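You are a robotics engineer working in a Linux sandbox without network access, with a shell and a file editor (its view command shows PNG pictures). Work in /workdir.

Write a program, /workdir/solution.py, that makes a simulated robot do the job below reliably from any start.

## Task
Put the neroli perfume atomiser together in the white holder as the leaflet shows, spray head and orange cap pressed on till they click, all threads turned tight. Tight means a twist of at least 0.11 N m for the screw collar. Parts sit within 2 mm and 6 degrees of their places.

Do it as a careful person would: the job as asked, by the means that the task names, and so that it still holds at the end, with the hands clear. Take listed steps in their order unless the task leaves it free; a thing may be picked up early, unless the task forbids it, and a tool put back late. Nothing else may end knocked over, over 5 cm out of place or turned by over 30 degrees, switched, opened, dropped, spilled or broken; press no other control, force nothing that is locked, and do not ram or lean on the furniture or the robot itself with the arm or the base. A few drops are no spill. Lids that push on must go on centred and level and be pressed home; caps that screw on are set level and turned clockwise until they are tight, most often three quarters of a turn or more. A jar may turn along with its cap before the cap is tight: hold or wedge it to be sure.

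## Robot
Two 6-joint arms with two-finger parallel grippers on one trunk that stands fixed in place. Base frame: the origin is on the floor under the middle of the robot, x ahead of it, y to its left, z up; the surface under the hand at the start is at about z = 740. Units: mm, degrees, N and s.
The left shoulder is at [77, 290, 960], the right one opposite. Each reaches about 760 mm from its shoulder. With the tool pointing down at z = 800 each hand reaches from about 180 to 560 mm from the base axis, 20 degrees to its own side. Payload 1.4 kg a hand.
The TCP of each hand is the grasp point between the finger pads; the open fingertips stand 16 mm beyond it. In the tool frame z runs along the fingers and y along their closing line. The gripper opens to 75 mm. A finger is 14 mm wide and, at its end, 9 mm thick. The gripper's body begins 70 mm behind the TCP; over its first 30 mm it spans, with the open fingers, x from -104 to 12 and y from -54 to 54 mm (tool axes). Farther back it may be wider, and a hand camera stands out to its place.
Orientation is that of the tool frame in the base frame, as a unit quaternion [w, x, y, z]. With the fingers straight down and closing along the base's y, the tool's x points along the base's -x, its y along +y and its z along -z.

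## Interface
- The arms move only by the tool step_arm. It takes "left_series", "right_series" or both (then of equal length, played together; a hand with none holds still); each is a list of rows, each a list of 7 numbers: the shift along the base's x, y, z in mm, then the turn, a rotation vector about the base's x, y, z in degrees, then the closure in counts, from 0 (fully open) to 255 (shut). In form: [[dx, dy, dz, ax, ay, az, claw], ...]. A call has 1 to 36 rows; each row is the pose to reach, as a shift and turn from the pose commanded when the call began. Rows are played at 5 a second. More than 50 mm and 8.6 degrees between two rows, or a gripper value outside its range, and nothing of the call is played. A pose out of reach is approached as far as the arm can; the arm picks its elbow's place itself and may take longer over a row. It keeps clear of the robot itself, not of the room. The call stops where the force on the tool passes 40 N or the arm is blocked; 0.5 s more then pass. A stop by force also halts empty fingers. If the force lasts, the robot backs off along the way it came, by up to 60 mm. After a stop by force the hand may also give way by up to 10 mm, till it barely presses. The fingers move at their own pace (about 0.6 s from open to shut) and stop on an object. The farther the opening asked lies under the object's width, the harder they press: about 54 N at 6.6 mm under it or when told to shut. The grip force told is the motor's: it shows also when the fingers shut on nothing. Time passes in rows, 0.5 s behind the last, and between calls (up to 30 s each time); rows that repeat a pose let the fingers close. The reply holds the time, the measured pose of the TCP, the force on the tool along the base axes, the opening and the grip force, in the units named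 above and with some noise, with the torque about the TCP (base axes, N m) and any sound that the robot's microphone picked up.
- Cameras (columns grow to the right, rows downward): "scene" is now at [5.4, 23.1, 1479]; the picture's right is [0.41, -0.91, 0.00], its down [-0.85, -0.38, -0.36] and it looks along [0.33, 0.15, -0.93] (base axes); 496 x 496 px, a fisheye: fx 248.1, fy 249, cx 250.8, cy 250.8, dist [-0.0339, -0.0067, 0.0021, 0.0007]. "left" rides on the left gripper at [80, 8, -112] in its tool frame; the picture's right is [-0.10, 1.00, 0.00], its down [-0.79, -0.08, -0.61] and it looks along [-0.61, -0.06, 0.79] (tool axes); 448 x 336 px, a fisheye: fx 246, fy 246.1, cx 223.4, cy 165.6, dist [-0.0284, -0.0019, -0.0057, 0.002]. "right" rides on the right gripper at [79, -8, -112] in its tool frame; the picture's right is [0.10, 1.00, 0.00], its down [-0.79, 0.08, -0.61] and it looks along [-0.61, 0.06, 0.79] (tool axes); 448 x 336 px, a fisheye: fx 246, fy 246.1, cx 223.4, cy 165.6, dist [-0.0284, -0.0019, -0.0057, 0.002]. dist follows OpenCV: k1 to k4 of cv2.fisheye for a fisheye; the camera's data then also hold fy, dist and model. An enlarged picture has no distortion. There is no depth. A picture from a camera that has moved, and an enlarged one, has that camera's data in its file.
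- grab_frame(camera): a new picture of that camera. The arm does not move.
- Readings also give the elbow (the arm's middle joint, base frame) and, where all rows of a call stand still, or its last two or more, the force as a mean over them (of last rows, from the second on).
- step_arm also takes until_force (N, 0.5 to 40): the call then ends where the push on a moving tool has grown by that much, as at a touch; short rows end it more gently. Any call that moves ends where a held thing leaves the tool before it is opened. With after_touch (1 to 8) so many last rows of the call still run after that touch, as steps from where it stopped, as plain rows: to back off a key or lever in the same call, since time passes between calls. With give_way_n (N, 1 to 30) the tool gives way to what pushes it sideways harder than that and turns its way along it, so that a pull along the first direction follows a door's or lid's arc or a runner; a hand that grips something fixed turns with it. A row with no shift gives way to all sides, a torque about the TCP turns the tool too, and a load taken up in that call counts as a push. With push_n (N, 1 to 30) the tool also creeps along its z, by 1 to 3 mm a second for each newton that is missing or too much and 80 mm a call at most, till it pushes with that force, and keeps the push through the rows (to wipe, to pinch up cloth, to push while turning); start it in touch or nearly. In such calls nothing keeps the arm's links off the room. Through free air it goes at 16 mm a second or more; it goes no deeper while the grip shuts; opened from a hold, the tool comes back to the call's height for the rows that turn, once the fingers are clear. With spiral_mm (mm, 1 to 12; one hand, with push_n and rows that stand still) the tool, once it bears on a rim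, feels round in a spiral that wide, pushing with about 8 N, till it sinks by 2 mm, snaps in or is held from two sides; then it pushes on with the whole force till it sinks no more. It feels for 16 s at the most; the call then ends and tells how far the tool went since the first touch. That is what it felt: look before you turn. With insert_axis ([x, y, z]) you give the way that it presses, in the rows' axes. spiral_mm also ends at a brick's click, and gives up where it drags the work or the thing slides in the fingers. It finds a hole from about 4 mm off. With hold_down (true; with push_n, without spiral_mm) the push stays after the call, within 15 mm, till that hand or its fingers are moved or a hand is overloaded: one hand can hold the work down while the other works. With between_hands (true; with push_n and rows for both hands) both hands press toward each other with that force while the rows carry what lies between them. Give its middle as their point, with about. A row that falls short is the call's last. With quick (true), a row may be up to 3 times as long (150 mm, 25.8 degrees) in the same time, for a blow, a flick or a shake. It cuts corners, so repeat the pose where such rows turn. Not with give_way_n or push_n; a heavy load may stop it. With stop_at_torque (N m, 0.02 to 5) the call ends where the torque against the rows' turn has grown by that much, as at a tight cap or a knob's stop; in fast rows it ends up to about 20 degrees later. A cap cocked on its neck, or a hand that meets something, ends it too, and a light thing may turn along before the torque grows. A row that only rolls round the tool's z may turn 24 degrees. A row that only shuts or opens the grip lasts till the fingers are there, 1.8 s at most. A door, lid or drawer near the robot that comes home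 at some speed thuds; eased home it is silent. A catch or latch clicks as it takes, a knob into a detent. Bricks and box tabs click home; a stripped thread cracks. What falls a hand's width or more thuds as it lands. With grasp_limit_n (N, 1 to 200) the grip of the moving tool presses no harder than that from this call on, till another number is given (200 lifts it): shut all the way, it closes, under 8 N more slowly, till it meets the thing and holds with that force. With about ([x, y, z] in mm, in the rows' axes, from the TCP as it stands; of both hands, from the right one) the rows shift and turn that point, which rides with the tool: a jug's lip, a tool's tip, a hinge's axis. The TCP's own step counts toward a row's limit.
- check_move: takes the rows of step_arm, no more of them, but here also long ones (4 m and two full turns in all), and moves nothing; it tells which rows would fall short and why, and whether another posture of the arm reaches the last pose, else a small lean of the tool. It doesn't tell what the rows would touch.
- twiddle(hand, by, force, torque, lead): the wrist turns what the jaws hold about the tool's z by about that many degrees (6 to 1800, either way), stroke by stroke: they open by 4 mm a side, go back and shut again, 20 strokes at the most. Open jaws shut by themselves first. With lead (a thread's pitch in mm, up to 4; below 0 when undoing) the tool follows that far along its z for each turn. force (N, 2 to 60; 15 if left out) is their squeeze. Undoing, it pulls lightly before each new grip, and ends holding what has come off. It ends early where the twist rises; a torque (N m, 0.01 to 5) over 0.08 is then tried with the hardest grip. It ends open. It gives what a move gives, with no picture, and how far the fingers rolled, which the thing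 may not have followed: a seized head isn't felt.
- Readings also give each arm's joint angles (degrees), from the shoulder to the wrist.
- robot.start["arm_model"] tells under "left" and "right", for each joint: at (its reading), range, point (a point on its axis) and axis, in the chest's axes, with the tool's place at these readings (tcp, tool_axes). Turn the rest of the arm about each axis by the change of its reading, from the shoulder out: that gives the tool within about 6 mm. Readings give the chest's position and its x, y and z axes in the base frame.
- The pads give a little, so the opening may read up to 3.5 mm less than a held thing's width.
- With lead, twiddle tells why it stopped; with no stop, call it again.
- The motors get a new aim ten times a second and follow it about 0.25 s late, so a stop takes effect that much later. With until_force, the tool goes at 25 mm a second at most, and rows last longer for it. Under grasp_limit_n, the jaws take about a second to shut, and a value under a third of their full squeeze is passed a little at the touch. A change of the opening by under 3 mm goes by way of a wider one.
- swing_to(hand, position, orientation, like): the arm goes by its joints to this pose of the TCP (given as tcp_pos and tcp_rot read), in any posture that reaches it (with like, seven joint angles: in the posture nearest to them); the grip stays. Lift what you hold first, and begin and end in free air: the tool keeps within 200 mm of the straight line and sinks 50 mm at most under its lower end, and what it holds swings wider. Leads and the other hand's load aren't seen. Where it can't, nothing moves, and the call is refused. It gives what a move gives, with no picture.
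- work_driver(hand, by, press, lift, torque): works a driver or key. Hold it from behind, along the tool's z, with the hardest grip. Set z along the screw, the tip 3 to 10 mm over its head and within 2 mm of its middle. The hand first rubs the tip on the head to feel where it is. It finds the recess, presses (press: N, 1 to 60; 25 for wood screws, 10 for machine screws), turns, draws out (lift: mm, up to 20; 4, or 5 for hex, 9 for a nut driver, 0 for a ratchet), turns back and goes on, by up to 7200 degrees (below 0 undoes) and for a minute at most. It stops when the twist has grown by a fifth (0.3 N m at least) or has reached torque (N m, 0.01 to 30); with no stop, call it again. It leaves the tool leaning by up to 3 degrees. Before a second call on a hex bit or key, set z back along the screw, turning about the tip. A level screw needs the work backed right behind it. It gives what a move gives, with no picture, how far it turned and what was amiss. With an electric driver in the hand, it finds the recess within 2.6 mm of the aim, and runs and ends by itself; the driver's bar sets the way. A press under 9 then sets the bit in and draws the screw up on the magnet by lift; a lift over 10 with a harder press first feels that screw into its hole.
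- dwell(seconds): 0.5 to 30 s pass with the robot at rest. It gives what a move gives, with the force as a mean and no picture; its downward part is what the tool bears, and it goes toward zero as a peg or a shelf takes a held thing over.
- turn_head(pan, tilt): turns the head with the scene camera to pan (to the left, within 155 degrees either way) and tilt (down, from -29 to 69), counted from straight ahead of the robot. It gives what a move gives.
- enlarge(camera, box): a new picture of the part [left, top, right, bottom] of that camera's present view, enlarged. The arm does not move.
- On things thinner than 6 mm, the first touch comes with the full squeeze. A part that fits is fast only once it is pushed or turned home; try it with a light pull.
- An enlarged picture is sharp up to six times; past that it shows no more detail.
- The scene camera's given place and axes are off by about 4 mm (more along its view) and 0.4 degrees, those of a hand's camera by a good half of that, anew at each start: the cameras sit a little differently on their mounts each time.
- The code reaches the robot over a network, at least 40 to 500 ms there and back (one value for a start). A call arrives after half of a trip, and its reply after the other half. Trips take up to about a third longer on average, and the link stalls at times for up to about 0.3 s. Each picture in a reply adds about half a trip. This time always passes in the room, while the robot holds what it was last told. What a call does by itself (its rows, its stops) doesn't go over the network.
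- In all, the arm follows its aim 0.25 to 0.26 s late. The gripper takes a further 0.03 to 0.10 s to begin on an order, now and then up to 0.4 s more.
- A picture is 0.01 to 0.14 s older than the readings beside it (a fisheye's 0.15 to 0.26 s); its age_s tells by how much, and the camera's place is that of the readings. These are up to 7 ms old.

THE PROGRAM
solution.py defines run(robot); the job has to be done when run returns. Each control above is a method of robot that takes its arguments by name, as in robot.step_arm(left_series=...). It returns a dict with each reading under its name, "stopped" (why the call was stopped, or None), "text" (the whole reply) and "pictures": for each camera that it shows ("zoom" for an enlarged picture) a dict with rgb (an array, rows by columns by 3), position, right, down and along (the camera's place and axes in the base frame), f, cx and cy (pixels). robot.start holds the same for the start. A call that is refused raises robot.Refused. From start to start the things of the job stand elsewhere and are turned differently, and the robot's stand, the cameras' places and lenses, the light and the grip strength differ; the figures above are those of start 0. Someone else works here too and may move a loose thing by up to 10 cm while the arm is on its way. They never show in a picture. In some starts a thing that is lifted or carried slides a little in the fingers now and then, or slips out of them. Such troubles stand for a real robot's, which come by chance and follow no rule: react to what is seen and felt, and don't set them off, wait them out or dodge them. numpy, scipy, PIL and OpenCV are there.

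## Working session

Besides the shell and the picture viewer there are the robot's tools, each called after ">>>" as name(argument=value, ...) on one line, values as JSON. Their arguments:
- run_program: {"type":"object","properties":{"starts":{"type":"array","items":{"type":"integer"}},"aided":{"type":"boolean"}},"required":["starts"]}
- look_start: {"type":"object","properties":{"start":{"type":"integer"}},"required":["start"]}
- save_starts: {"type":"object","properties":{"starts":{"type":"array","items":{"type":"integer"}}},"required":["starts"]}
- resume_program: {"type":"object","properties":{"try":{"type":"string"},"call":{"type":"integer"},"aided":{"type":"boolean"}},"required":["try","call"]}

Start 0 reads:
clock: 0.0
left_tcp_pos: [303.4, 137.4, 964.0]
left_tcp_rot: [-0.002, 0.002, 1.0, -0.002]
left_contact_force: [0.1, 0.3, -0.7]
left_torque: [0.01, 0.02, 0.01]
left_width: 75.0
left_grip_force: 0.2
left_joint angles: [29.4, 12.8, 0.0, 94.0, 73.2, 89.7, 29.2]
left_elbow: [126.4, 259.9, 1218.2]
right_tcp_pos: [254.4, -469.2, 1003.2]
right_tcp_rot: [0.003, 0.001, 1.0, -0.009]
right_contact_force: [0.3, 0.1, -0.3]
right_torque: [-0.01, -0.04, -0.03]
right_width: 75.2
right_grip_force: 0.0
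right_joint angles: [-34.9, 3.9, 0.0, 95.3, 80.1, 90.7, -34.9]
right_elbow: [90.6, -320.1, 1222.3]
chest position: [0.0, -0.1, 960.0]
chest axes: [[1.0, -0.0004, 0.0], [0.0004, 1.0, 0.0], [0.0, 0.0, 1.0]]
head pan, tilt: [24.3, 68.8]
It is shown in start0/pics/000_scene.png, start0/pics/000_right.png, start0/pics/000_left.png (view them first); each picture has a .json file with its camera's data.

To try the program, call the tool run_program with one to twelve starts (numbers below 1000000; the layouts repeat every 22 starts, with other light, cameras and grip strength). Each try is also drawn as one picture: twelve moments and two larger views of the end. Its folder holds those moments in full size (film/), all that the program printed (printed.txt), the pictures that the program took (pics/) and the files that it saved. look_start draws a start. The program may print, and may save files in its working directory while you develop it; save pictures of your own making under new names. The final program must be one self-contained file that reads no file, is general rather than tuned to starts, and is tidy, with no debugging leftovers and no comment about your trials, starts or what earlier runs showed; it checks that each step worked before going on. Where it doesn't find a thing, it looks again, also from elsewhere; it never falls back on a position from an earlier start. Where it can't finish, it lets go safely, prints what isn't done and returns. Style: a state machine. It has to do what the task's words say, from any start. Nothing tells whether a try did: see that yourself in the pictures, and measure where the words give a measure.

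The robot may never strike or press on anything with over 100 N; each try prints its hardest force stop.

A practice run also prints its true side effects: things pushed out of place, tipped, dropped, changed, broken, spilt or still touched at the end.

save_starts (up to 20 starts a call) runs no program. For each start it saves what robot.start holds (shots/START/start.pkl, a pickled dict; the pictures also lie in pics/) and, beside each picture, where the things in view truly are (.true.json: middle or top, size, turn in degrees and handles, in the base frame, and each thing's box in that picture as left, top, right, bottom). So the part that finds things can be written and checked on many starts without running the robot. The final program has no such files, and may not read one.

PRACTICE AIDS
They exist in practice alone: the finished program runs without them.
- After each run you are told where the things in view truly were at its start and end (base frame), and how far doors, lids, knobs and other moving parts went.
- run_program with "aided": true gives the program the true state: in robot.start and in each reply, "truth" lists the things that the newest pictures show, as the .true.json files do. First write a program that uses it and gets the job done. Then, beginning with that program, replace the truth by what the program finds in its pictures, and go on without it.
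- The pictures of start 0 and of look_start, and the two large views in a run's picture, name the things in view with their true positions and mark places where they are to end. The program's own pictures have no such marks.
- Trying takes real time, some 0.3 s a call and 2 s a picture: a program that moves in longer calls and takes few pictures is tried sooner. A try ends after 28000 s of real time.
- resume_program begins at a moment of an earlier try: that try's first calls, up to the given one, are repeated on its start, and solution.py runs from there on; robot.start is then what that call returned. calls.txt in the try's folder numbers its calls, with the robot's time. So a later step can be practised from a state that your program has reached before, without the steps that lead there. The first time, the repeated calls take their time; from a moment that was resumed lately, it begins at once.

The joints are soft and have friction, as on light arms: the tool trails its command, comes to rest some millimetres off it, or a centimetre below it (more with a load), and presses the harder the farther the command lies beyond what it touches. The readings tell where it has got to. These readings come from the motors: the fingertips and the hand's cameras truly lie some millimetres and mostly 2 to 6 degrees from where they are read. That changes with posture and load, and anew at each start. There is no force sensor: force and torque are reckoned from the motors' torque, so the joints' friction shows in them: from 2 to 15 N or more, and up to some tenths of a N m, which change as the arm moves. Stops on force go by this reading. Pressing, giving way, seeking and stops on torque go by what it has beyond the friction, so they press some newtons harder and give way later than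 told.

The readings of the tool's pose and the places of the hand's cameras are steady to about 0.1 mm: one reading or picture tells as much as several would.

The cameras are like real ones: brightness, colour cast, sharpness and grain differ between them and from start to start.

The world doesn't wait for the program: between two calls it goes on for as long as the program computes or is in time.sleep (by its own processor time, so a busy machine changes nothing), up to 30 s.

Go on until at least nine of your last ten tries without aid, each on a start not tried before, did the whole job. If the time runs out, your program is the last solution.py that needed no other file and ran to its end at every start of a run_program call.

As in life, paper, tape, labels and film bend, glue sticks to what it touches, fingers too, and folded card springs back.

```bash
cd /workdir; ls -laR . | head -50; cat start0/pics/*.json; nproc; free -g; python3 -c "import cv2, scipy, numpy; print(cv2.__version__, scipy.__version__, numpy.__version__)"
```

```text
.:
total 16
drwxr-xr-x  4 agent agent 4096 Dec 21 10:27 .
drwxr-xr-x 22 root  root  4096 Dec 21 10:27 ..
drwxr-xr-x  2 agent agent 4096 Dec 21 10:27 pics
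drwxr-xr-x  3 agent agent 4096 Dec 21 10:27 start0

./pics:
total 8
drwxr-xr-x 2 agent agent 4096 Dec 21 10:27 .
drwxr-xr-x 4 agent agent 4096 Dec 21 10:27 ..

./start0:
total 12
drwxr-xr-x 3 agent agent 4096 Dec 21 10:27 .
drwxr-xr-x 4 agent agent 4096 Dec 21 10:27 ..
drwxr-xr-x 2 agent agent 4096 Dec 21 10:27 pics

./start0/pics:
total 688
drwxr-xr-x 2 agent agent   4096 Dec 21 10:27 .
drwxr-xr-x 3 agent agent   4096 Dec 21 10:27 ..
-rw-r--r-- 1 agent agent    274 Jan  1  1970 000_left.json
-rw-r--r-- 1 agent agent 200660 Jan  1  1970 000_left.png
-rw-r--r-- 1 agent agent    274 Jan  1  1970 000_right.json
-rw-r--r-- 1 agent agent 186777 Jan  1  1970 000_right.png
-rw-r--r-- 1 agent agent    269 Jan  1  1970 000_scene.json
-rw-r--r-- 1 agent agent 294662 Jan  1  1970 000_scene.png
{"position": [224.6, 145.5, 1076.8], "right": [0.101, 0.9948, -0.0033], "down": [0.7895, -0.0782, 0.6089], "along": [0.6055, -0.0641, -0.7933], "f": 246.0, "cx": 223.4, "cy": 165.6, "fy": 246.1, "dist": [-0.0284, -0.0019, -0.0057, 0.002], "model": "fisheye", "age_s": 0.238}{"position": [174.3, -474.8, 1115.2], "right": [-0.0956, 0.9953, -0.0162], "down": [0.785, 0.0855, 0.6136], "along": [0.6121, 0.0459, -0.7894], "f": 246.0, "cx": 223.4, "cy": 165.6, "fy": 246.1, "dist": [-0.0284, -0.0019, -0.0057, 0.002], "model": "fisheye", "age_s": 0.229}{"position": [5.4, 23.1, 1479.0], "right": [0.4108, -0.9117, 0.0], "down": [-0.8498, -0.3829, -0.3624], "along": [0.3304, 0.1489, -0.932], "f": 248.1, "cx": 250.8, "cy": 250.8, "fy": 249.0, "dist": [-0.0339, -0.0067, 0.0021, 0.0007], "model": "fisheye", "age_s": 0.197}2
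               total        used        free      shared  buff/cache   available
Mem:               3           0           3           0           0           3
Swap:              0           0           0
4.12.0 1.16.1 2.3.5
```

View /workdir/start0/pics/000_scene.png

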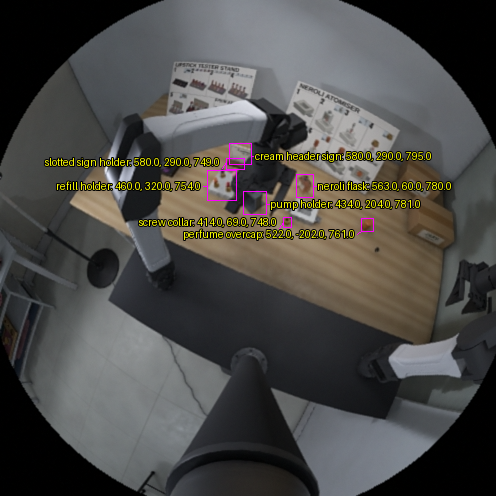

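View /workdir/start0/pics/000_left.png

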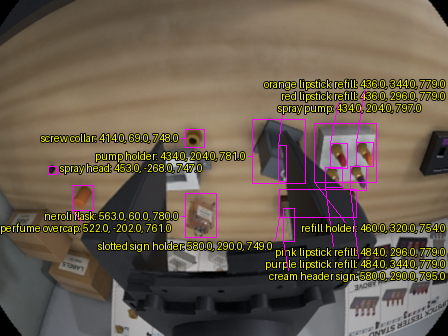

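View /workdir/start0/pics/000_right.png

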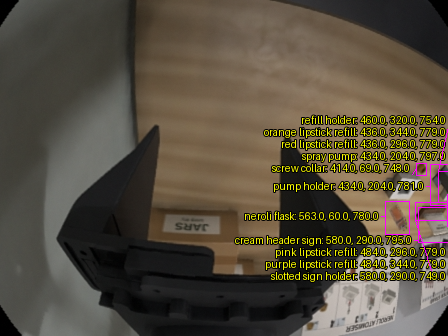

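>>> save_starts(starts=[0,1,2,3,4,5,6,7,8,9,10,11,12,13,14,15,16,17,18,19])

```text
shots/0: start.pkl, pics/000_scene.true.json, pics/000_right.true.json, pics/000_left.true.json
shots/1: start.pkl, pics/000_scene.true.json, pics/000_right.true.json, pics/000_left.true.json
shots/2: start.pkl, pics/000_scene.true.json, pics/000_right.true.json, pics/000_left.true.json
shots/3: start.pkl, pics/000_scene.true.json, pics/000_right.true.json, pics/000_left.true.json
shots/4: start.pkl, pics/000_scene.true.json, pics/000_right.true.json, pics/000_left.true.json
shots/5: start.pkl, pics/000_scene.true.json, pics/000_right.true.json, pics/000_left.true.json
shots/6: start.pkl, pics/000_scene.true.json, pics/000_right.true.json, pics/000_left.true.json
shots/7: start.pkl, pics/000_scene.true.json, pics/000_right.true.json, pics/000_left.true.json
shots/8: start.pkl, pics/000_scene.true.json, pics/000_right.true.json, pics/000_left.true.json
shots/9: start.pkl, pics/000_scene.true.json, pics/000_right.true.json, pics/000_left.true.json
shots/10: start.pkl, pics/000_scene.true.json, pics/000_right.true.json, pics/000_left.true.json
shots/11: start.pkl, pics/000_scene.true.json, pics/000_right.true.json, pics/000_left.true.json
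shots/12: start.pkl, pics/000_scene.true.json, pics/000_right.true.json, pics/000_left.true.json
shots/13: start.pkl, pics/000_scene.true.json, pics/000_right.true.json, pics/000_left.true.json
shots/14: start.pkl, pics/000_scene.true.json, pics/000_right.true.json, pics/000_left.true.json
shots/15: start.pkl, pics/000_scene.true.json, pics/000_right.true.json, pics/000_left.true.json
shots/16: start.pkl, pics/000_scene.true.json, pics/000_right.true.json, pics/000_left.true.json
shots/17: start.pkl, pics/000_scene.true.json, pics/000_right.true.json, pics/000_left.true.json
shots/18: start.pkl, pics/000_scene.true.json, pics/000_right.true.json, pics/000_left.true.json
shots/19: start.pkl, pics/000_scene.true.json, pics/000_right.true.json, pics/000_left.true.json
```

>>> look_start(start=1)

```text
clock: 0.0
left_tcp_pos: [287.9, 165.8, 1010.9]
left_tcp_rot: [-0.003, 0.003, 1.0, -0.006]
left_contact_force: [0.7, 0.5, -0.7]
left_torque: [-0.03, -0.01, -0.03]
left_width: 74.9
left_grip_force: 0.1
left_joint angles: [25.9, 7.0, 0.0, 90.1, 82.8, 89.3, 25.6]
left_elbow: [107.1, 276.5, 1221.2]
right_tcp_pos: [321.0, -91.9, 962.7]
right_tcp_rot: [0.0, -0.002, 1.0, -0.003]
right_contact_force: [-1.5, 0.2, 0.4]
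right_torque: [0.01, -0.01, 0.01]
right_width: 75.1
right_grip_force: 0.1
right_joint angles: [34.4, 21.7, 0.0, 82.5, 75.9, 90.2, 34.3]
right_elbow: [157.0, -230.8, 1203.1]
chest position: [-0.1, 0.1, 960.1]
chest axes: [[1.0, -0.0004, 0.0], [0.0004, 1.0, 0.0], [0.0, 0.0, 1.0]]
head pan, tilt: [29.5, 52.4]
pictures: runs/002_start1/pics/000_scene.png, runs/002_start1/pics/000_right.png, runs/002_start1/pics/000_left.png
```

```bash
cd /workdir; ls shots/0 shots/0/pics; python3 - <<'E'
import json,pickle
for c in ['scene','left']:
    print(json.dumps(json.load(open(f'shots/0/pics/000_{c}.true.json'))))
s=pickle.load(open('shots/0/start.pkl','rb'))
for k,v in s.items():
    if k=='pictures':
        for c,p in v.items(): print(c,{a:(b if a!='rgb' else b.shape) for a,b in p.items()})
    else: print(k,v)
E
```

```text
shots/0:
pics
start.pkl

shots/0/pics:
000_left.json
000_left.png
000_left.true.json
000_right.json
000_right.png
000_right.true.json
000_scene.json
000_scene.png
000_scene.true.json
{"time_s": 0.0, "things": [{"name": "neroli flask", "centre": [563.0, 60.0, 780.0], "size": [44.0, 30.0, 81.0], "yaw": 51.0, "tilt": 0, "foot_top_z": [740.0, 821.0], "box": [296, 174, 313, 197]}, {"name": "spray pump", "centre": [434.0, 204.0, 797.0], "size": [16.0, 16.0, 88.0], "yaw": -115.0, "tilt": 0, "foot_top_z": [753.0, 841.0]}, {"name": "screw collar", "centre": [414.0, 69.0, 748.0], "size": [28.0, 28.0, 16.0], "yaw": -117.0, "tilt": 0, "foot_top_z": [740.0, 755.0], "box": [283, 217, 291, 227]}, {"name": "spray head", "centre": [453.0, -268.0, 747.0], "size": [14.0, 14.0, 14.0], "yaw": -108.0, "tilt": 0, "foot_top_z": [740.0, 754.0]}, {"name": "perfume overcap", "centre": [522.0, -202.0, 761.0], "size": [30.0, 30.0, 43.0], "yaw": -14.0, "tilt": 0, "foot_top_z": [740.0, 783.0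], "box": [361, 218, 373, 231]}, {"name": "pump holder", "centre": [434.0, 204.0, 781.0], "size": [64.0, 64.0, 82.0], "yaw": -115.0, "tilt": 0, "foot_top_z": [740.0, 822.0], "box": [243, 191, 266, 214]}, {"name": "red lipstick refill", "centre": [436.0, 296.0, 779.0], "size": [21.0, 21.0, 63.0], "yaw": -90.0, "tilt": 0, "foot_top_z": [748.0, 811.0]}, {"name": "pink lipstick refill", "centre": [484.0, 296.0, 779.0], "size": [21.0, 21.0, 63.0], "yaw": -90.0, "tilt": 0, "foot_top_z": [748.0, 811.0]}, {"name": "orange lipstick refill", "centre": [436.0, 344.0, 779.0], "size": [21.0, 21.0, 63.0], "yaw": -90.0, "tilt": 0, "foot_top_z": [748.0, 811.0]}, {"name": "refill holder", "centre": [460.0, 320.0, 754.0], "size": [96.0, 96.0, 28.0], "yaw": -90.0, "tilt": 0, "foot_top_z": [740.0, 768.0], "box": [207, 170, 236, 200]}, {"name": "purple lipstick refill", "centre": [484.0, 344.0, 779.0], "size": [21.0, 21.0, 63.0], "yaw": -90.0, "tilt": 0, "foot_top_z": [748.0, 811.0]}, {"name": "cream header sign", "centre": [580.0, 290.0, 795.0], "size": [140.0, 4.0, 100.0], "yaw": -90.0, "tilt": 0, "foot_top_z": [745.0, 845.0], "box": [229, 143, 251, 164]}, {"name": "slotted sign holder", "centre": [580.0, 290.0, 749.0], "size": [156.0, 44.0, 18.0], "yaw": -90.0, "tilt": 0, "foot_top_z": [740.0, 758.0], "box": [226, 158, 244, 169]}]}
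{"time_s": 0.0, "things": [{"name": "neroli flask", "centre": [563.0, 60.0, 780.0], "size": [44.0, 30.0, 81.0], "yaw": 51.0, "tilt": 0, "foot_top_z": [740.0, 821.0], "box": [185, 193, 216, 237]}, {"name": "spray pump", "centre": [434.0, 204.0, 797.0], "size": [16.0, 16.0, 88.0], "yaw": -115.0, "tilt": 0, "foot_top_z": [753.0, 841.0], "box": [278, 145, 286, 181]}, {"name": "screw collar", "centre": [414.0, 69.0, 748.0], "size": [28.0, 28.0, 16.0], "yaw": -117.0, "tilt": 0, "foot_top_z": [740.0, 755.0], "box": [185, 129, 204, 147]}, {"name": "spray head", "centre": [453.0, -268.0, 747.0], "size": [14.0, 14.0, 14.0], "yaw": -108.0, "tilt": 0, "foot_top_z": [740.0, 754.0], "box": [48, 166, 56, 174]}, {"name": "perfume overcap", "centre": [522.0, -202.0, 761.0], "size": [30.0, 30.0, 43.0], "yaw": -14.0, "tilt": 0, "foot_top_z": [740.0, 783.0], "box": [72, 185, 93, 210]}, {"name": "pump holder", "centre": [434.0, 204.0, 781.0], "size": [64.0, 64.0, 82.0], "yaw": -115.0, "tilt": 0, "foot_top_z": [740.0, 822.0], "box": [252, 119, 305, 183]}, {"name": "red lipstick refill", "centre": [436.0, 296.0, 779.0], "size": [21.0, 21.0, 63.0], "yaw": -90.0, "tilt": 0, "foot_top_z": [748.0, 811.0], "box": [330, 143, 347, 168]}, {"name": "pink lipstick refill", "centre": [484.0, 296.0, 779.0], "size": [21.0, 21.0, 63.0], "yaw": -90.0, "tilt": 0, "foot_top_z": [748.0, 811.0], "box": [325, 167, 342, 187]}, {"name": "orange lipstick refill", "centre": [436.0, 344.0, 779.0], "size": [21.0, 21.0, 63.0], "yaw": -90.0, "tilt": 0, "foot_top_z": [748.0, 811.0], "box": [356, 142, 373, 166]}, {"name": "refill holder", "centre": [460.0, 320.0, 754.0], "size": [96.0, 96.0, 28.0], "yaw": -90.0, "tilt": 0, "foot_top_z": [740.0, 768.0], "box": [314, 123, 376, 182]}, {"name": "purple lipstick refill", "centre":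 [484.0, 344.0, 779.0], "size": [21.0, 21.0, 63.0], "yaw": -90.0, "tilt": 0, "foot_top_z": [748.0, 811.0], "box": [350, 166, 366, 190]}, {"name": "cream header sign", "centre": [580.0, 290.0, 795.0], "size": [140.0, 4.0, 100.0], "yaw": -90.0, "tilt": 0, "foot_top_z": [745.0, 845.0], "box": [283, 208, 294, 241]}, {"name": "slotted sign holder", "centre": [580.0, 290.0, 749.0], "size": [156.0, 44.0, 18.0], "yaw": -90.0, "tilt": 0, "foot_top_z": [740.0, 758.0], "box": [279, 189, 356, 217]}]}
stopped None
text clock: 0.0
left_tcp_pos: [303.4, 137.4, 964.0]
left_tcp_rot: [-0.002, 0.002, 1.0, -0.002]
left_contact_force: [0.1, 0.3, -0.7]
left_torque: [0.01, 0.02, 0.01]
left_width: 75.0
left_grip_force: 0.2
left_joint angles: [29.4, 12.8, 0.0, 94.0, 73.2, 89.7, 29.2]
left_elbow: [126.4, 259.9, 1218.2]
right_tcp_pos: [254.4, -469.2, 1003.2]
right_tcp_rot: [0.003, 0.001, 1.0, -0.009]
right_contact_force: [0.3, 0.1, -0.3]
right_torque: [-0.01, -0.04, -0.03]
right_width: 75.2
right_grip_force: 0.0
right_joint angles: [-34.9, 3.9, 0.0, 95.3, 80.1, 90.7, -34.9]
right_elbow: [90.6, -320.1, 1222.3]
chest position: [0.0, -0.1, 960.0]
chest axes: [[1.0, -0.0004, 0.0], [0.0004, 1.0, 0.0], [0.0, 0.0, 1.0]]
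head pan, tilt: [24.3, 68.8]
clock 0.0
left_tcp_pos [303.4, 137.4, 964.0]
left_tcp_rot [-0.002, 0.002, 1.0, -0.002]
left_contact_force [0.1, 0.3, -0.7]
left_torque [0.01, 0.02, 0.01]
left_width 75.0
left_grip_force 0.2
left_joint angles [29.4, 12.8, 0.0, 94.0, 73.2, 89.7, 29.2]
left_elbow [126.4, 259.9, 1218.2]
right_tcp_pos [254.4, -469.2, 1003.2]
right_tcp_rot [0.003, 0.001, 1.0, -0.009]
right_contact_force [0.3, 0.1, -0.3]
right_torque [-0.01, -0.04, -0.03]
right_width 75.2
right_grip_force 0.0
right_joint angles [-34.9, 3.9, 0.0, 95.3, 80.1, 90.7, -34.9]
right_elbow [90.6, -320.1, 1222.3]
chest position [0.0, -0.1, 960.0]
chest axes [[1.0, -0.0004, 0.0], [0.0004, 1.0, 0.0], [0.0, 0.0, 1.0]]
head pan, tilt [24.3, 68.8]
scene {'position': array([   5.4,   23.1, 1479. ]), 'right': array([ 0.4108, -0.9117,  0.    ]), 'down': array([-0.8498, -0.3829, -0.3624]), 'along': array([ 0.3304,  0.1489, -0.932 ]), 'f': 248.1, 'cx': 250.8, 'cy': 250.8, 'fy': 249.0, 'dist': array([-0.0339, -0.0067,  0.0021,  0.0007]), 'model': 'fisheye', 'age_s': 0.197, 'rgb': (496, 496, 3)}
right {'position': array([ 174.3, -474.8, 1115.2]), 'right': array([-0.0956,  0.9953, -0.0162]), 'down': array([0.785 , 0.0855, 0.6136]), 'along': array([ 0.6121,  0.0459, -0.7894]), 'f': 246.0, 'cx': 223.4, 'cy': 165.6, 'fy': 246.1, 'dist': array([-0.0284, -0.0019, -0.0057,  0.002 ]), 'model': 'fisheye', 'age_s': 0.229, 'rgb': (336, 448, 3)}
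left {'position': array([ 224.6,  145.5, 1076.8]), 'right': array([ 0.101 ,  0.9948, -0.0033]), 'down': array([ 0.7895, -0.0782,  0.6089]), 'along': array([ 0.6055, -0.0641, -0.7933]), 'f': 246.0, 'cx': 223.4, 'cy': 165.6, 'fy': 246.1, 'dist': array([-0.0284, -0.0019, -0.0057,  0.002 ]), 'model': 'fisheye', 'age_s': 0.238, 'rgb': (336, 448, 3)}
arm_model {'left': {'at': [29.36, 12.81, 0.0, 94.01, 73.23, 89.7, 29.21], 'range': [[-148.0, 173.0], [-88.0, 118.0], [0.0, 0.0], [2.0, 175.0], [-88.0, 88.0], [2.0, 178.0], [-118.0, 118.0]], 'point': [[60.0, 300.0, -40.9], [77.4, 290.2, 0.0], [77.4, 290.2, 0.0], [128.4, 261.5, 257.4], [348.0, 138.0, 244.0], [382.4, 118.7, 170.0], [347.8, 137.9, 134.7]], 'axis': [[0.0, 0.0, -1.0], [0.4902, 0.8716, 0.0], [0.0, 0.0, 0.0], [0.4902, 0.8716, 0.0], [0.4902, 0.8716, 0.0], [0.8716, -0.4902, -0.0008], [0.0033, 0.0042, 1.0]], 'slides': [False, False, False, False, False, False, False], 'tcp': [303.4, 137.5, 3.8], 'tool_axes': [[-1.0, 0.0026, 0.0032], [0.0026, 1.0, -0.0042], [-0.0033, -0.0042, -1.0]]}, 'right': {'at': [-34.94, 3.88, 0.0, 95.29, 80.06, 90.66, -34.9], 'range': [[-148.0, 173.0], [-88.0, 118.0], [0.0, 0.0], [2.0, 175.0], [-88.0, 88.0], [2.0, 178.0], [-118.0, 118.0]], 'point': [[60.0, -300.0, -40.9], [76.4, -311.4, 0.0], [76.4, -311.4, 0.0], [91.0, -321.7, 263.4], [297.1, -465.7, 283.6], [330.3, -488.9, 210.2], [298.1, -466.9, 174.3]], 'axis': [[0.0, 0.0, 1.0], [0.5728, 0.8197, 0.0], [0.0, 0.0, 0.0], [0.5728, 0.8197, 0.0], [0.5728, 0.8197, 0.0], [-0.8197, 0.5727, -0.0135], [0.0045, -0.0172, -0.9998]], 'slides': [False, False, False, False, False, False, False], 'tcp': [254.7, -469.1, 43.2], 'tool_axes': [[-1.0, 0.0008, -0.0045], [0.0009, 0.9999, -0.0172], [0.0045, -0.0172, -0.9998]]}}
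```

View /workdir/runs/002_start1/pics/000_scene.png

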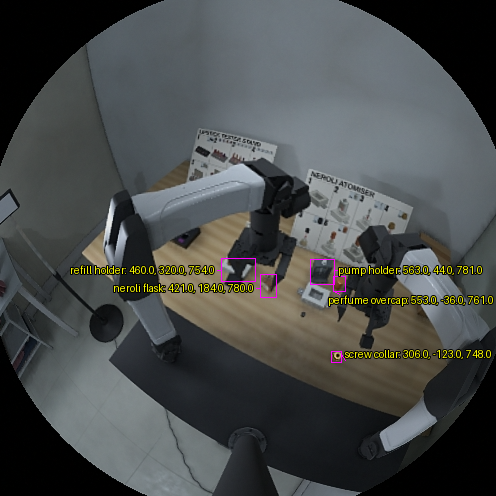

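```bash
cd /workdir; python3 - <<'E'
import json,pickle
for s in range(20):
    T={}
    for c in ['scene','left','right']:
        for t in json.load(open(f'shots/{s}/pics/000_{c}.true.json'))['things']:
            T[t['name']]=t
    st=pickle.load(open(f'shots/{s}/start.pkl','rb'))
    print(s, 'L',st['left_tcp_pos'],'R',st['right_tcp_pos'],st['head pan, tilt'], st['pictures']['scene']['position'])
    for n,t in T.items():
        if 'lipstick' in n or 'sign' in n: continue
        print('    ',n,t['centre'],t['size'],t['yaw'],t['tilt'],t['foot_top_z'], {k:v for k,v in t.items() if k not in ['name','centre','size','yaw','tilt','foot_top_z','box']})
E
```

```text
0 L [303.4, 137.4, 964.0] R [254.4, -469.2, 1003.2] [24.3, 68.8] [   5.4   23.1 1479. ]
     neroli flask [563.0, 60.0, 780.0] [44.0, 30.0, 81.0] 51.0 0 [740.0, 821.0] {}
     spray pump [434.0, 204.0, 797.0] [16.0, 16.0, 88.0] -115.0 0 [753.0, 841.0] {}
     screw collar [414.0, 69.0, 748.0] [28.0, 28.0, 16.0] -117.0 0 [740.0, 755.0] {}
     spray head [453.0, -268.0, 747.0] [14.0, 14.0, 14.0] -108.0 0 [740.0, 754.0] {}
     perfume overcap [522.0, -202.0, 761.0] [30.0, 30.0, 43.0] -14.0 0 [740.0, 783.0] {}
     pump holder [434.0, 204.0, 781.0] [64.0, 64.0, 82.0] -115.0 0 [740.0, 822.0] {}
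     refill holder [460.0, 320.0, 754.0] [96.0, 96.0, 28.0] -90.0 0 [740.0, 768.0] {}
1 L [287.9, 165.8, 1010.9] R [321.0, -91.9, 962.7] [29.5, 52.4] [  19.6   37.2 1498. ]
     neroli flask [421.0, 184.0, 780.0] [44.0, 30.0, 81.0] 72.0 0 [740.0, 821.0] {}
     screw collar [306.0, -123.0, 748.0] [28.0, 28.0, 16.0] -130.0 0 [740.0, 755.0] {}
     spray head [391.0, 36.0, 747.0] [14.0, 14.0, 14.0] -145.0 0 [740.0, 754.0] {}
     perfume overcap [553.0, -36.0, 761.0] [30.0, 30.0, 43.0] 123.0 0 [740.0, 783.0] {}
     pump holder [563.0, 44.0, 781.0] [64.0, 64.0, 82.0] -65.0 0 [740.0, 822.0] {}
     refill holder [460.0, 320.0, 754.0] [96.0, 96.0, 28.0] -90.0 0 [740.0, 768.0] {}
2 L [267.0, 61.4, 964.3] R [213.0, -508.2, 1009.3] [-21.3, 48.1] [  28.1  -28.9 1503.8]
     neroli flask [508.0, -250.0, 780.0] [44.0, 30.0, 81.0] 170.0 0 [740.0, 821.0] {}
     screw collar [691.0, -45.0, 748.0] [28.0, 28.0, 16.0] -154.0 0 [740.0, 755.0] {}
     spray head [429.0, -113.0, 747.0] [14.0, 14.0, 14.0] 67.0 0 [740.0, 754.0] {}
     perfume overcap [393.0, -193.0, 761.0] [30.0, 30.0, 43.0] -158.0 0 [740.0, 783.0] {}
     refill holder [510.0, 170.0, 754.0] [96.0, 96.0, 28.0] -90.0 0 [740.0, 768.0] {}
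     pump holder [604.0, -110.0, 781.0] [64.0, 64.0, 82.0] -77.0 0 [740.0, 822.0] {}
3 L [273.7, -6.2, 964.9] R [315.9, -447.7, 963.2] [-51.8, 60.1] [  -4.5  -52.8 1488.4]
     neroli flask [424.0, -215.0, 780.0] [44.0, 30.0, 81.0] -147.0 0 [740.0, 821.0] {}
     screw collar [286.0, -346.0, 748.0] [28.0, 28.0, 16.0] -56.0 0 [740.0, 755.0] {}
     spray head [573.0, -306.0, 747.0] [14.0, 14.0, 14.0] -136.0 0 [740.0, 754.0] {}
     perfume overcap [516.0, -464.0, 761.0] [30.0, 30.0, 43.0] 152.0 0 [740.0, 783.0] {}
     pump holder [537.0, -181.0, 781.0] [64.0, 64.0, 82.0] -96.0 0 [740.0, 822.0] {}
     leaflet [676.0, -549.0, 873.0] [420.0, 193.0, 265.0] -141.0 0 [740.0, 1005.0] {}
     refill holder [622.0, -99.0, 754.0] [96.0, 96.0, 28.0] -135.0 0 [740.0, 768.0] {}
     supply carton [198.0, -813.0, 785.0] [200.0, 140.0, 90.0] -131.0 0 [740.0, 830.0] {}
4 L [258.9, 87.1, 1019.7] R [306.6, -131.3, 963.2] [34.9, 68.8] [3.000e-01 3.220e+01 1.479e+03]
     neroli flask [347.0, 127.0, 780.0] [44.0, 30.0, 81.0] 113.0 0 [740.0, 821.0] {}
     spray pump [468.0, 112.0, 797.0] [16.0, 16.0, 88.0] -112.0 0 [753.0, 841.0] {}
     screw collar [509.0, -144.0, 748.0] [28.0, 28.0, 16.0] 84.0 0 [740.0, 755.0] {}
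     spray head [551.0, 7.0, 747.0] [14.0, 14.0, 14.0] -147.0 0 [740.0, 754.0] {}
     perfume overcap [529.0, -45.0, 761.0] [30.0, 30.0, 43.0] -160.0 0 [740.0, 783.0] {}
     pump holder [468.0, 112.0, 781.0] [64.0, 64.0, 82.0] -112.0 0 [740.0, 822.0] {}
     refill holder [460.0, 270.0, 754.0] [96.0, 96.0, 28.0] -90.0 0 [740.0, 768.0] {}
5 L [272.5, -10.0, 965.0] R [296.4, -395.0, 986.4] [-14.9, 68.8] [   8.5  -14.5 1479. ]
     neroli flask [452.0, -321.0, 780.0] [44.0, 30.0, 81.0] 135.0 0 [740.0, 821.0] {}
     spray pump [559.0, -286.0, 797.0] [16.0, 16.0, 88.0] -159.0 0 [753.0, 841.0] {}
     screw collar [324.0, -201.0, 748.0] [28.0, 28.0, 16.0] -146.0 0 [740.0, 755.0] {}
     spray head [497.0, -406.0, 747.0] [14.0, 14.0, 14.0] -167.0 0 [740.0, 754.0] {}
     perfume overcap [422.0, -438.0, 761.0] [30.0, 30.0, 43.0] 30.0 0 [740.0, 783.0] {}
     pump holder [559.0, -286.0, 781.0] [64.0, 64.0, 82.0] -159.0 0 [740.0, 822.0] {}
     refill holder [587.0, -64.0, 754.0] [96.0, 96.0, 28.0] -135.0 0 [740.0, 768.0] {}
     leaflet [645.0, -503.0, 873.0] [420.0, 193.0, 265.0] -128.0 0 [740.0, 1005.0] {}
6 L [272.0, -15.5, 964.7] R [293.5, -330.3, 1001.6] [-21.3, 45.2] [  30.4  -29.8 1507.8]
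     neroli flask [454.0, -268.0, 780.0] [44.0, 30.0, 81.0] -126.0 0 [740.0, 821.0] {}
     spray pump [572.0, -272.0, 797.0] [16.0, 16.0, 88.0] -146.0 0 [753.0, 841.0] {}
     screw collar [417.0, -222.0, 748.0] [28.0, 28.0, 16.0] -5.0 0 [740.0, 755.0] {}
     spray head [319.0, -222.0, 747.0] [14.0, 14.0, 14.0] 121.0 0 [740.0, 754.0] {}
     perfume overcap [306.0, -455.0, 761.0] [30.0, 30.0, 43.0] 60.0 0 [740.0, 783.0] {}
     pump holder [572.0, -272.0, 781.0] [64.0, 64.0, 82.0] -146.0 0 [740.0, 822.0] {}
     leaflet [674.0, -496.0, 873.0] [420.0, 193.0, 265.0] -133.0 0 [740.0, 1005.0] {}
7 L [272.1, -29.1, 965.0] R [264.8, -348.8, 963.6] [-35.3, 58.3] [  10.5  -40.  1490.5]
     neroli flask [505.0, -353.0, 780.0] [44.0, 30.0, 81.0] 6.0 0 [740.0, 821.0] {}
     screw collar [391.0, -218.0, 748.0] [28.0, 28.0, 16.0] 80.0 0 [740.0, 755.0] {}
     spray head [294.0, -433.0, 747.0] [14.0, 14.0, 14.0] 177.0 0 [740.0, 754.0] {}
     perfume overcap [387.0, -543.0, 761.0] [30.0, 30.0, 43.0] -9.0 0 [740.0, 783.0] {}
     pump holder [547.0, -223.0, 781.0] [64.0, 64.0, 82.0] -142.0 0 [740.0, 822.0] {}
     refill holder [622.0, -99.0, 754.0] [96.0, 96.0, 28.0] -135.0 0 [740.0, 768.0] {}
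8 L [271.9, -19.3, 964.7] R [303.8, -429.3, 963.0] [-51.1, 68.8] [ -10.6  -43.8 1479.1]
     neroli flask [419.0, -185.0, 780.0] [44.0, 30.0, 81.0] -133.0 0 [740.0, 821.0] {}
     spray pump [551.0, -310.0, 797.0] [16.0, 16.0, 88.0] -144.0 0 [753.0, 841.0] {}
     screw collar [451.0, -433.0, 748.0] [28.0, 28.0, 16.0] 5.0 0 [740.0, 755.0] {}
     spray head [392.0, -476.0, 747.0] [14.0, 14.0, 14.0] 166.0 0 [740.0, 754.0] {}
     perfume overcap [371.0, -286.0, 761.0] [30.0, 30.0, 43.0] -78.0 0 [740.0, 783.0] {}
     pump holder [551.0, -310.0, 781.0] [64.0, 64.0, 82.0] -144.0 0 [740.0, 822.0] {}
     leaflet [664.0, -452.0, 873.0] [420.0, 193.0, 265.0] -139.0 0 [740.0, 1005.0] {}
     refill holder [622.0, -99.0, 754.0] [96.0, 96.0, 28.0] -135.0 0 [740.0, 768.0] {}
     supply carton [198.0, -813.0, 785.0] [200.0, 140.0, 90.0] -131.0 0 [740.0, 830.0] {}
9 L [271.7, -15.4, 964.8] R [308.0, -322.9, 996.8] [-38.1, 40.5] [  21.4  -52.9 1514.7]
     neroli flask [567.0, -279.0, 780.0] [44.0, 30.0, 81.0] -76.0 0 [740.0, 821.0] {}
     screw collar [500.0, -425.0, 748.0] [28.0, 28.0, 16.0] 45.0 0 [740.0, 755.0] {}
     spray head [332.0, -253.0, 747.0] [14.0, 14.0, 14.0] -12.0 0 [740.0, 754.0] {}
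     perfume overcap [416.0, -237.0, 761.0] [30.0, 30.0, 43.0] 103.0 0 [740.0, 783.0] {}
     pump holder [507.0, -187.0, 781.0] [64.0, 64.0, 82.0] -132.0 0 [740.0, 822.0] {}
     refill holder [622.0, -99.0, 754.0] [96.0, 96.0, 28.0] -135.0 0 [740.0, 768.0] {}
10 L [268.2, -51.4, 965.5] R [284.0, -348.9, 1030.6] [-53.7, 41.8] [   4.2  -68.3 1512.8]
     neroli flask [389.0, -157.0, 780.0] [44.0, 30.0, 81.0] 65.0 0 [740.0, 821.0] {}
     spray pump [507.0, -256.0, 797.0] [16.0, 16.0, 88.0] -170.0 0 [753.0, 841.0] {}
     screw collar [442.0, -362.0, 748.0] [28.0, 28.0, 16.0] -27.0 0 [740.0, 755.0] {}
     spray head [358.0, -240.0, 747.0] [14.0, 14.0, 14.0] 53.0 0 [740.0, 754.0] {}
     perfume overcap [340.0, -556.0, 761.0] [30.0, 30.0, 43.0] 86.0 0 [740.0, 783.0] {}
     pump holder [507.0, -256.0, 781.0] [64.0, 64.0, 82.0] -170.0 0 [740.0, 822.0] {}
     refill holder [622.0, -99.0, 754.0] [96.0, 96.0, 28.0] -135.0 0 [740.0, 768.0] {}
     leaflet [590.0, -582.0, 873.0] [420.0, 193.0, 265.0] -149.0 0 [740.0, 1005.0] {}
11 L [311.1, 117.5, 963.5] R [312.9, -115.1, 963.1] [-30.6, 58.1] [  13.7  -35.3 1490.7]
     neroli flask [527.0, -97.0, 780.0] [44.0, 30.0, 81.0] 42.0 0 [740.0, 821.0] {}
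     spray pump [475.0, 158.0, 797.0] [16.0, 16.0, 88.0] -85.0 0 [753.0, 841.0] {}
     screw collar [405.0, -62.0, 748.0] [28.0, 28.0, 16.0] -25.0 0 [740.0, 755.0] {}
     spray head [400.0, 9.0, 747.0] [14.0, 14.0, 14.0] 146.0 0 [740.0, 754.0] {}
     perfume overcap [575.0, 60.0, 761.0] [30.0, 30.0, 43.0] 112.0 0 [740.0, 783.0] {}
     pump holder [475.0, 158.0, 781.0] [64.0, 64.0, 82.0] -85.0 0 [740.0, 822.0] {}
     refill holder [460.0, 320.0, 754.0] [96.0, 96.0, 28.0] -90.0 0 [740.0, 768.0] {}
12 L [339.6, 203.6, 963.2] R [301.5, -141.8, 1002.9] [14.1, 65.6] [  12.6   14.8 1482.3]
     neroli flask [613.0, -7.0, 780.0] [44.0, 30.0, 81.0] 94.0 0 [740.0, 821.0] {}
     spray pump [556.0, 160.0, 797.0] [16.0, 16.0, 88.0] -93.0 0 [753.0, 841.0] {}
     screw collar [454.0, -183.0, 748.0] [28.0, 28.0, 16.0] 135.0 0 [740.0, 755.0] {}
     perfume overcap [547.0, 91.0, 761.0] [30.0, 30.0, 43.0] -71.0 0 [740.0, 783.0] {}
     refill holder [460.0, 320.0, 754.0] [96.0, 96.0, 28.0] -90.0 0 [740.0, 768.0] {}
     pump holder [556.0, 160.0, 781.0] [64.0, 64.0, 82.0] -93.0 0 [740.0, 822.0] {}
13 L [271.3, -23.3, 964.8] R [272.5, -284.6, 1027.2] [-24.8, 40.9] [  31.4  -35.8 1514.1]
     neroli flask [323.0, -377.0, 780.0] [44.0, 30.0, 81.0] 78.0 0 [740.0, 821.0] {}
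     spray pump [572.0, -376.0, 797.0] [16.0, 16.0, 88.0] -120.0 0 [753.0, 841.0] {}
     screw collar [483.0, -105.0, 748.0] [28.0, 28.0, 16.0] 105.0 0 [740.0, 755.0] {}
     spray head [408.0, -234.0, 747.0] [14.0, 14.0, 14.0] 54.0 0 [740.0, 754.0] {}
     perfume overcap [506.0, -499.0, 761.0] [30.0, 30.0, 43.0] 157.0 0 [740.0, 783.0] {}
     pump holder [572.0, -376.0, 781.0] [64.0, 64.0, 82.0] -120.0 0 [740.0, 822.0] {}
14 L [316.1, 348.1, 961.1] R [267.6, -339.1, 964.0] [-41.4, 52.5] [  10.5  -49.8 1497.8]
     neroli flask [471.0, -157.0, 780.0] [44.0, 30.0, 81.0] 43.0 0 [740.0, 821.0] {}
     spray pump [527.0, -194.0, 797.0] [16.0, 16.0, 88.0] -131.0 0 [753.0, 841.0] {}
     screw collar [404.0, -412.0, 748.0] [28.0, 28.0, 16.0] 46.0 0 [740.0, 755.0] {}
     spray head [496.0, -317.0, 747.0] [14.0, 14.0, 14.0] 75.0 0 [740.0, 754.0] {}
     perfume overcap [551.0, -290.0, 761.0] [30.0, 30.0, 43.0] 103.0 0 [740.0, 783.0] {}
     pump holder [527.0, -194.0, 781.0] [64.0, 64.0, 82.0] -131.0 0 [740.0, 822.0] {}
     leaflet [667.0, -452.0, 873.0] [420.0, 193.0, 265.0] -134.0 0 [740.0, 1005.0] {}
15 L [277.9, 436.4, 962.2] R [339.7, -200.3, 963.2] [-13.9, 59.3] [  20.2  -16.4 1489.4]
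     neroli flask [570.0, 7.0, 780.0] [44.0, 30.0, 81.0] 35.0 0 [740.0, 821.0] {}
     spray pump [513.0, 84.0, 797.0] [16.0, 16.0, 88.0] -98.0 0 [753.0, 841.0] {}
     screw collar [449.0, -155.0, 748.0] [28.0, 28.0, 16.0] -73.0 0 [740.0, 755.0] {}
     spray head [546.0, -220.0, 747.0] [14.0, 14.0, 14.0] 30.0 0 [740.0, 754.0] {}
     perfume overcap [605.0, -64.0, 761.0] [30.0, 30.0, 43.0] -16.0 0 [740.0, 783.0] {}
     refill holder [460.0, 270.0, 754.0] [96.0, 96.0, 28.0] -90.0 0 [740.0, 768.0] {}
     black tester stand [470.0, 590.0, 753.0] [200.0, 100.0, 26.0] -90.0 0 [740.0, 766.0] {}
     pump holder [513.0, 84.0, 781.0] [64.0, 64.0, 82.0] -98.0 0 [740.0, 822.0] {}
16 L [268.4, -47.0, 964.8] R [288.9, -333.2, 1023.7] [-53.9, 68.8] [ -12.8  -45.5 1479. ]
     neroli flask [425.0, -421.0, 780.0] [44.0, 30.0, 81.0] 61.0 0 [740.0, 821.0] {}
     spray pump [477.0, -225.0, 797.0] [16.0, 16.0, 88.0] -148.0 0 [753.0, 841.0] {}
     screw collar [279.0, -409.0, 748.0] [28.0, 28.0, 16.0] -52.0 0 [740.0, 755.0] {}
     spray head [459.0, -369.0, 747.0] [14.0, 14.0, 14.0] 54.0 0 [740.0, 754.0] {}
     perfume overcap [411.0, -333.0, 761.0] [30.0, 30.0, 43.0] -172.0 0 [740.0, 783.0] {}
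     pump holder [477.0, -225.0, 781.0] [64.0, 64.0, 82.0] -148.0 0 [740.0, 822.0] {}
     refill holder [587.0, -64.0, 754.0] [96.0, 96.0, 28.0] -135.0 0 [740.0, 768.0] {}
     leaflet [602.0, -556.0, 873.0] [420.0, 193.0, 265.0] -130.0 0 [740.0, 1005.0] {}
17 L [243.3, 485.2, 962.8] R [277.4, -440.6, 961.2] [-23.5, 58.2] [  17.6  -27.6 1490.6]
     neroli flask [484.0, -99.0, 780.0] [44.0, 30.0, 81.0] -37.0 0 [740.0, 821.0] {}
     spray pump [541.0, 171.0, 797.0] [16.0, 16.0, 88.0] -69.0 0 [753.0, 841.0] {}
     screw collar [472.0, 58.0, 748.0] [28.0, 28.0, 16.0] 37.0 0 [740.0, 755.0] {}
     spray head [574.0, 242.0, 747.0] [14.0, 14.0, 14.0] 109.0 0 [740.0, 754.0] {}
     perfume overcap [590.0, -52.0, 761.0] [30.0, 30.0, 43.0] -128.0 0 [740.0, 783.0] {}
     refill holder [510.0, 320.0, 754.0] [96.0, 96.0, 28.0] -90.0 0 [740.0, 768.0] {}
     black tester stand [520.0, 640.0, 753.0] [200.0, 100.0, 26.0] -90.0 0 [740.0, 766.0] {}
18 L [269.7, 447.8, 962.2] R [339.6, -201.1, 963.5] [19.4, 68.8] [   7.2   18.7 1479. ]
     neroli flask [526.0, 20.0, 780.0] [44.0, 30.0, 81.0] -88.0 0 [740.0, 821.0] {}
     spray pump [582.0, 103.0, 797.0] [16.0, 16.0, 88.0] -79.0 0 [753.0, 841.0] {}
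     screw collar [447.0, -110.0, 748.0] [28.0, 28.0, 16.0] 172.0 0 [740.0, 755.0] {}
     spray head [445.0, -67.0, 747.0] [14.0, 14.0, 14.0] 32.0 0 [740.0, 754.0] {}
     perfume overcap [487.0, -164.0, 761.0] [30.0, 30.0, 43.0] 37.0 0 [740.0, 783.0] {}
     refill holder [460.0, 320.0, 754.0] [96.0, 96.0, 28.0] -90.0 0 [740.0, 768.0] {}
     black tester stand [470.0, 640.0, 753.0] [200.0, 100.0, 26.0] -90.0 0 [740.0, 766.0] {}
     pump holder [582.0, 103.0, 781.0] [64.0, 64.0, 82.0] -79.0 0 [740.0, 822.0] {}
19 L [270.9, -29.6, 964.8] R [248.4, -365.9, 963.2] [-31.4, 68.6] [   2.3  -29.5 1479.2]
     neroli flask [401.0, -182.0, 780.0] [44.0, 30.0, 81.0] 12.0 0 [740.0, 821.0] {}
     screw collar [389.0, -512.0, 748.0] [28.0, 28.0, 16.0] 1.0 0 [740.0, 755.0] {}
     perfume overcap [400.0, -422.0, 761.0] [30.0, 30.0, 43.0] -59.0 0 [740.0, 783.0] {}
     pump holder [592.0, -372.0, 781.0] [64.0, 64.0, 82.0] -152.0 0 [740.0, 822.0] {}
```

```bash
cd /workdir; cat > solution.py <<'E'
import numpy as np
def run(robot):
    s=robot.start
    r=robot.swing_to(hand='left',position=[250,430,1000],orientation=[0,0,1,0])
    print(r['text'])
    r=robot.swing_to(hand='right',position=[250,-430,1000],orientation=[0,0,1,0])
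    r=robot.turn_head(pan=0,tilt=55)
    print(r['text'], r['pictures'].keys())
    r=robot.grab_frame(camera='scene')
    p=r['pictures']['scene']
    def proj(P):
        d=np.array(P)-p['position']; x,y,z=d@p['right'],d@p['down'],d@p['along']
        th=np.arctan2(np.hypot(x,y),z); k=p['dist']; t=th*(1+k[0]*th**2+k[1]*th**4)
        return p['cx']+p['f']*t*x/np.hypot(x,y),p['cy']+p['fy']*t*y/np.hypot(x,y)
    for P,h in [([720,0,850],70),([720,80,850],38),([720,-80,850],38),([480,0,750],80),([480,40,750],40)]:
        u,v=proj(P)
        r=robot.enlarge(camera='scene',box=[int(u-h),int(v-h),int(u+h),int(v+h)])
        print(r['text'],{k:(v if k!='rgb' else v.shape) for k,v in r['pictures']['zoom'].items()})
E
```

```text
(no output)
```

>>> run_program(starts=[0], aided=true)

```text
start 0: the program ran to its end; ended at 10 s after 9 calls; force stops 0; side effects: none; picture: runs/003_start0/film.png
truly, at the start (base frame, mm): neroli flask middle [563.0, 60.0, 780.0], turned 51.0 degrees; spray pump middle [434.0, 204.0, 797.0], turned -115.0 degrees; screw collar middle [414.0, 69.0, 748.0], turned -117.0 degrees; spray head middle [453.0, -268.0, 747.0], turned -108.0 degrees; perfume overcap middle [522.0, -202.0, 761.0], turned -14.0 degrees; pump holder middle [434.0, 204.0, 781.0], turned -115.0 degrees; red lipstick refill middle [436.0, 296.0, 779.0], turned -90.0 degrees; pink lipstick refill middle [484.0, 296.0, 779.0], turned -90.0 degrees; orange lipstick refill middle [436.0, 344.0, 779.0], turned -90.0 degrees; refill holder middle [460.0, 320.0, 754.0], turned -90.0 degrees; purple lipstick refill middle [484.0, 344.0, 779.0], turned -90.0 degrees; cream header sign middle [580.0, 290.0, 795.0], turned -90.0 degrees; slotted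 sign holder middle [580.0, 290.0, 749.0], turned -90.0 degrees
truly, at the end (base frame, mm): neroli flask middle [563.0, 60.0, 780.0], turned 51.0 degrees; spray pump middle [434.0, 204.0, 797.0], turned -115.0 degrees; screw collar middle [414.0, 69.0, 748.0], turned -117.0 degrees; spray head middle [453.0, -268.0, 747.0], turned -108.0 degrees; perfume overcap middle [522.0, -202.0, 761.0], turned -14.0 degrees; orange lipstick refill middle [436.0, 344.0, 779.0], turned -90.0 degrees; red lipstick refill middle [436.0, 296.0, 779.0], turned -90.0 degrees; purple lipstick refill middle [484.0, 344.0, 779.0], turned -90.0 degrees; refill holder middle [460.0, 320.0, 754.0], turned -90.0 degrees; pink lipstick refill middle [484.0, 296.0, 779.0], turned -90.0 degrees; pump holder middle [434.0, 204.0, 781.0], turned -115.0 degrees; black tester stand middle [470.0, 640.0, 753.0], turned -90.0 degrees; cream header sign middle [580.0, 290.0, 795.0], turned -90.0 degrees; slotted sign holder middle [580.0, 290.0, 749.0], turned -90.0 degrees
axes: [[1.0, 0.0001, 0.0], [-0.0001, 1.0, 0.0], [0.0, 0.0, 1.0]]
head pan, tilt: [24.3, 68.8]
clock: 4.8
left_tcp_pos: [251.0, 432.0, 999.4]
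left_tcp_rot: [-0.002, 0.001, 1.0, 0.004]
left_contact_force: [-0.3, -0.4, 0.1]
left_torque: [0.0, 0.01, -0.02]
left_width: 75.0
left_grip_force: 0.1
left_joint angles: [-28.9, -0.6, 0.0, 100.8, 79.7, 90.6, -29.1]
left_elbow: [73.7, 308.5, 1222.4]
right_tcp_pos: [250.2, -431.4, 1000.6]
right_tcp_rot: [-0.003, 0.0, 1.0, -0.001]
right_contact_force: [1.3, -0.7, 0.1]
right_torque: [0.0, 0.04, 0.02]
right_width: 75.2
right_grip_force: 0.1
right_joint angles: [-29.2, -0.5, 0.0, 100.5, 80.2, 90.2, -29.2]
right_elbow: [73.0, -305.7, 1222.4]
chest position: [0.0, -0.1, 960.0]
chest axes: [[1.0, 0.0, 0.0], [0.0, 1.0, 0.0], [0.0, 0.0, 1.0]]
head pan, tilt: [0.0, 55.0] dict_keys([])
3.11 times; it has an f, cx and cy of its own {'position': array([ 2.6800e+01, -1.0000e-01,  1.4946e+03]), 'right': array([-6.e-04, -1.e+00,  0.e+00]), 'down': array([-8.194e-01,  5.000e-04, -5.732e-01]), 'along': array([ 5.732e-01, -4.000e-04, -8.194e-01]), 'f': 771.0, 'cx': 250.8, 'cy': 437.4, 'age_s': 0.187, 'rgb': (496, 496, 3)}
6.00 times; it has an f, cx and cy of its own {'position': array([ 2.6800e+01, -1.0000e-01,  1.4946e+03]), 'right': array([-6.e-04, -1.e+00,  0.e+00]), 'down': array([-8.194e-01,  5.000e-04, -5.732e-01]), 'along': array([ 5.732e-01, -4.000e-04, -8.194e-01]), 'f': 1488.8, 'cx': 389.9, 'cy': 584.6, 'age_s': 0.175, 'rgb': (496, 496, 3)}
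6.01 times; it has an f, cx and cy of its own {'position': array([ 2.6800e+01, -1.0000e-01,  1.4946e+03]), 'right': array([-6.e-04, -1.e+00,  0.e+00]), 'down': array([-8.194e-01,  5.000e-04, -5.732e-01]), 'along': array([ 5.732e-01, -4.000e-04, -8.194e-01]), 'f': 1491.2, 'cx': 116.1, 'cy': 584.8, 'age_s': 0.189, 'rgb': (496, 496, 3)}
2.81 times; it has an f, cx and cy of its own {'position': array([ 2.6800e+01, -1.0000e-01,  1.4946e+03]), 'right': array([-6.e-04, -1.e+00,  0.e+00]), 'down': array([-8.194e-01,  5.000e-04, -5.732e-01]), 'along': array([ 5.732e-01, -4.000e-04, -8.194e-01]), 'f': 696.4, 'cx': 250.5, 'cy': 197.5, 'age_s': 0.187, 'rgb': (496, 496, 3)}
6.01 times; it has an f, cx and cy of its own {'position': array([ 2.6800e+01, -1.0000e-01,  1.4946e+03]), 'right': array([-6.e-04, -1.e+00,  0.e+00]), 'down': array([-8.194e-01,  5.000e-04, -5.732e-01]), 'along': array([ 5.732e-01, -4.000e-04, -8.194e-01]), 'f': 1491.2, 'cx': 322.0, 'cy': 152.3, 'age_s': 0.198, 'rgb': (496, 496, 3)}
```

```bash
cd /workdir; ls -R runs/003_start0; cat runs/003_start0/calls.txt; cd runs/003_start0/pics; python3 - <<'E'
from PIL import Image
import glob
f=sorted(glob.glob('*zoom*.png'))
im=Image.new('RGB',(1984,992))
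for i,k in enumerate([1,2]):
    im.paste(Image.open(f[k]).resize((992,992),Image.LANCZOS),(992*i,0))
im.save('/tmp/a.png')
im=Image.new('RGB',(1984,992))
for i,k in enumerate([3,4]):
    im.paste(Image.open(f[k]).resize((992,992),Image.LANCZOS),(992*i,0))
im.save('/tmp/b.png')
E
```

```text
runs/003_start0:
calls.txt
film
film.png
pics
printed.txt
solution.py

runs/003_start0/film:
00_0s.png
01_0s.png
02_0s.png
03_5s.png
04_5s.png
05_5s.png
06_5s.png
07_5s.png
08_5s.png
09_10s.png
10_10s.png
11_10s.png

runs/003_start0/pics:
000_left.json
000_left.png
000_right.json
000_right.png
000_scene.json
000_scene.png
004_scene.json
004_scene.png
005_zoom.json
005_zoom.png
006_zoom.json
006_zoom.png
007_zoom.json
007_zoom.png
008_zoom.json
008_zoom.png
009_zoom.json
009_zoom.png
1 1.7 s swing_to
2 3.0 s swing_to
3 4.8 s turn_head
4 5.3 s grab_frame
5 6.1 s enlarge
6 6.8 s enlarge
7 7.6 s enlarge
8 8.5 s enlarge
9 9.2 s enlarge
```

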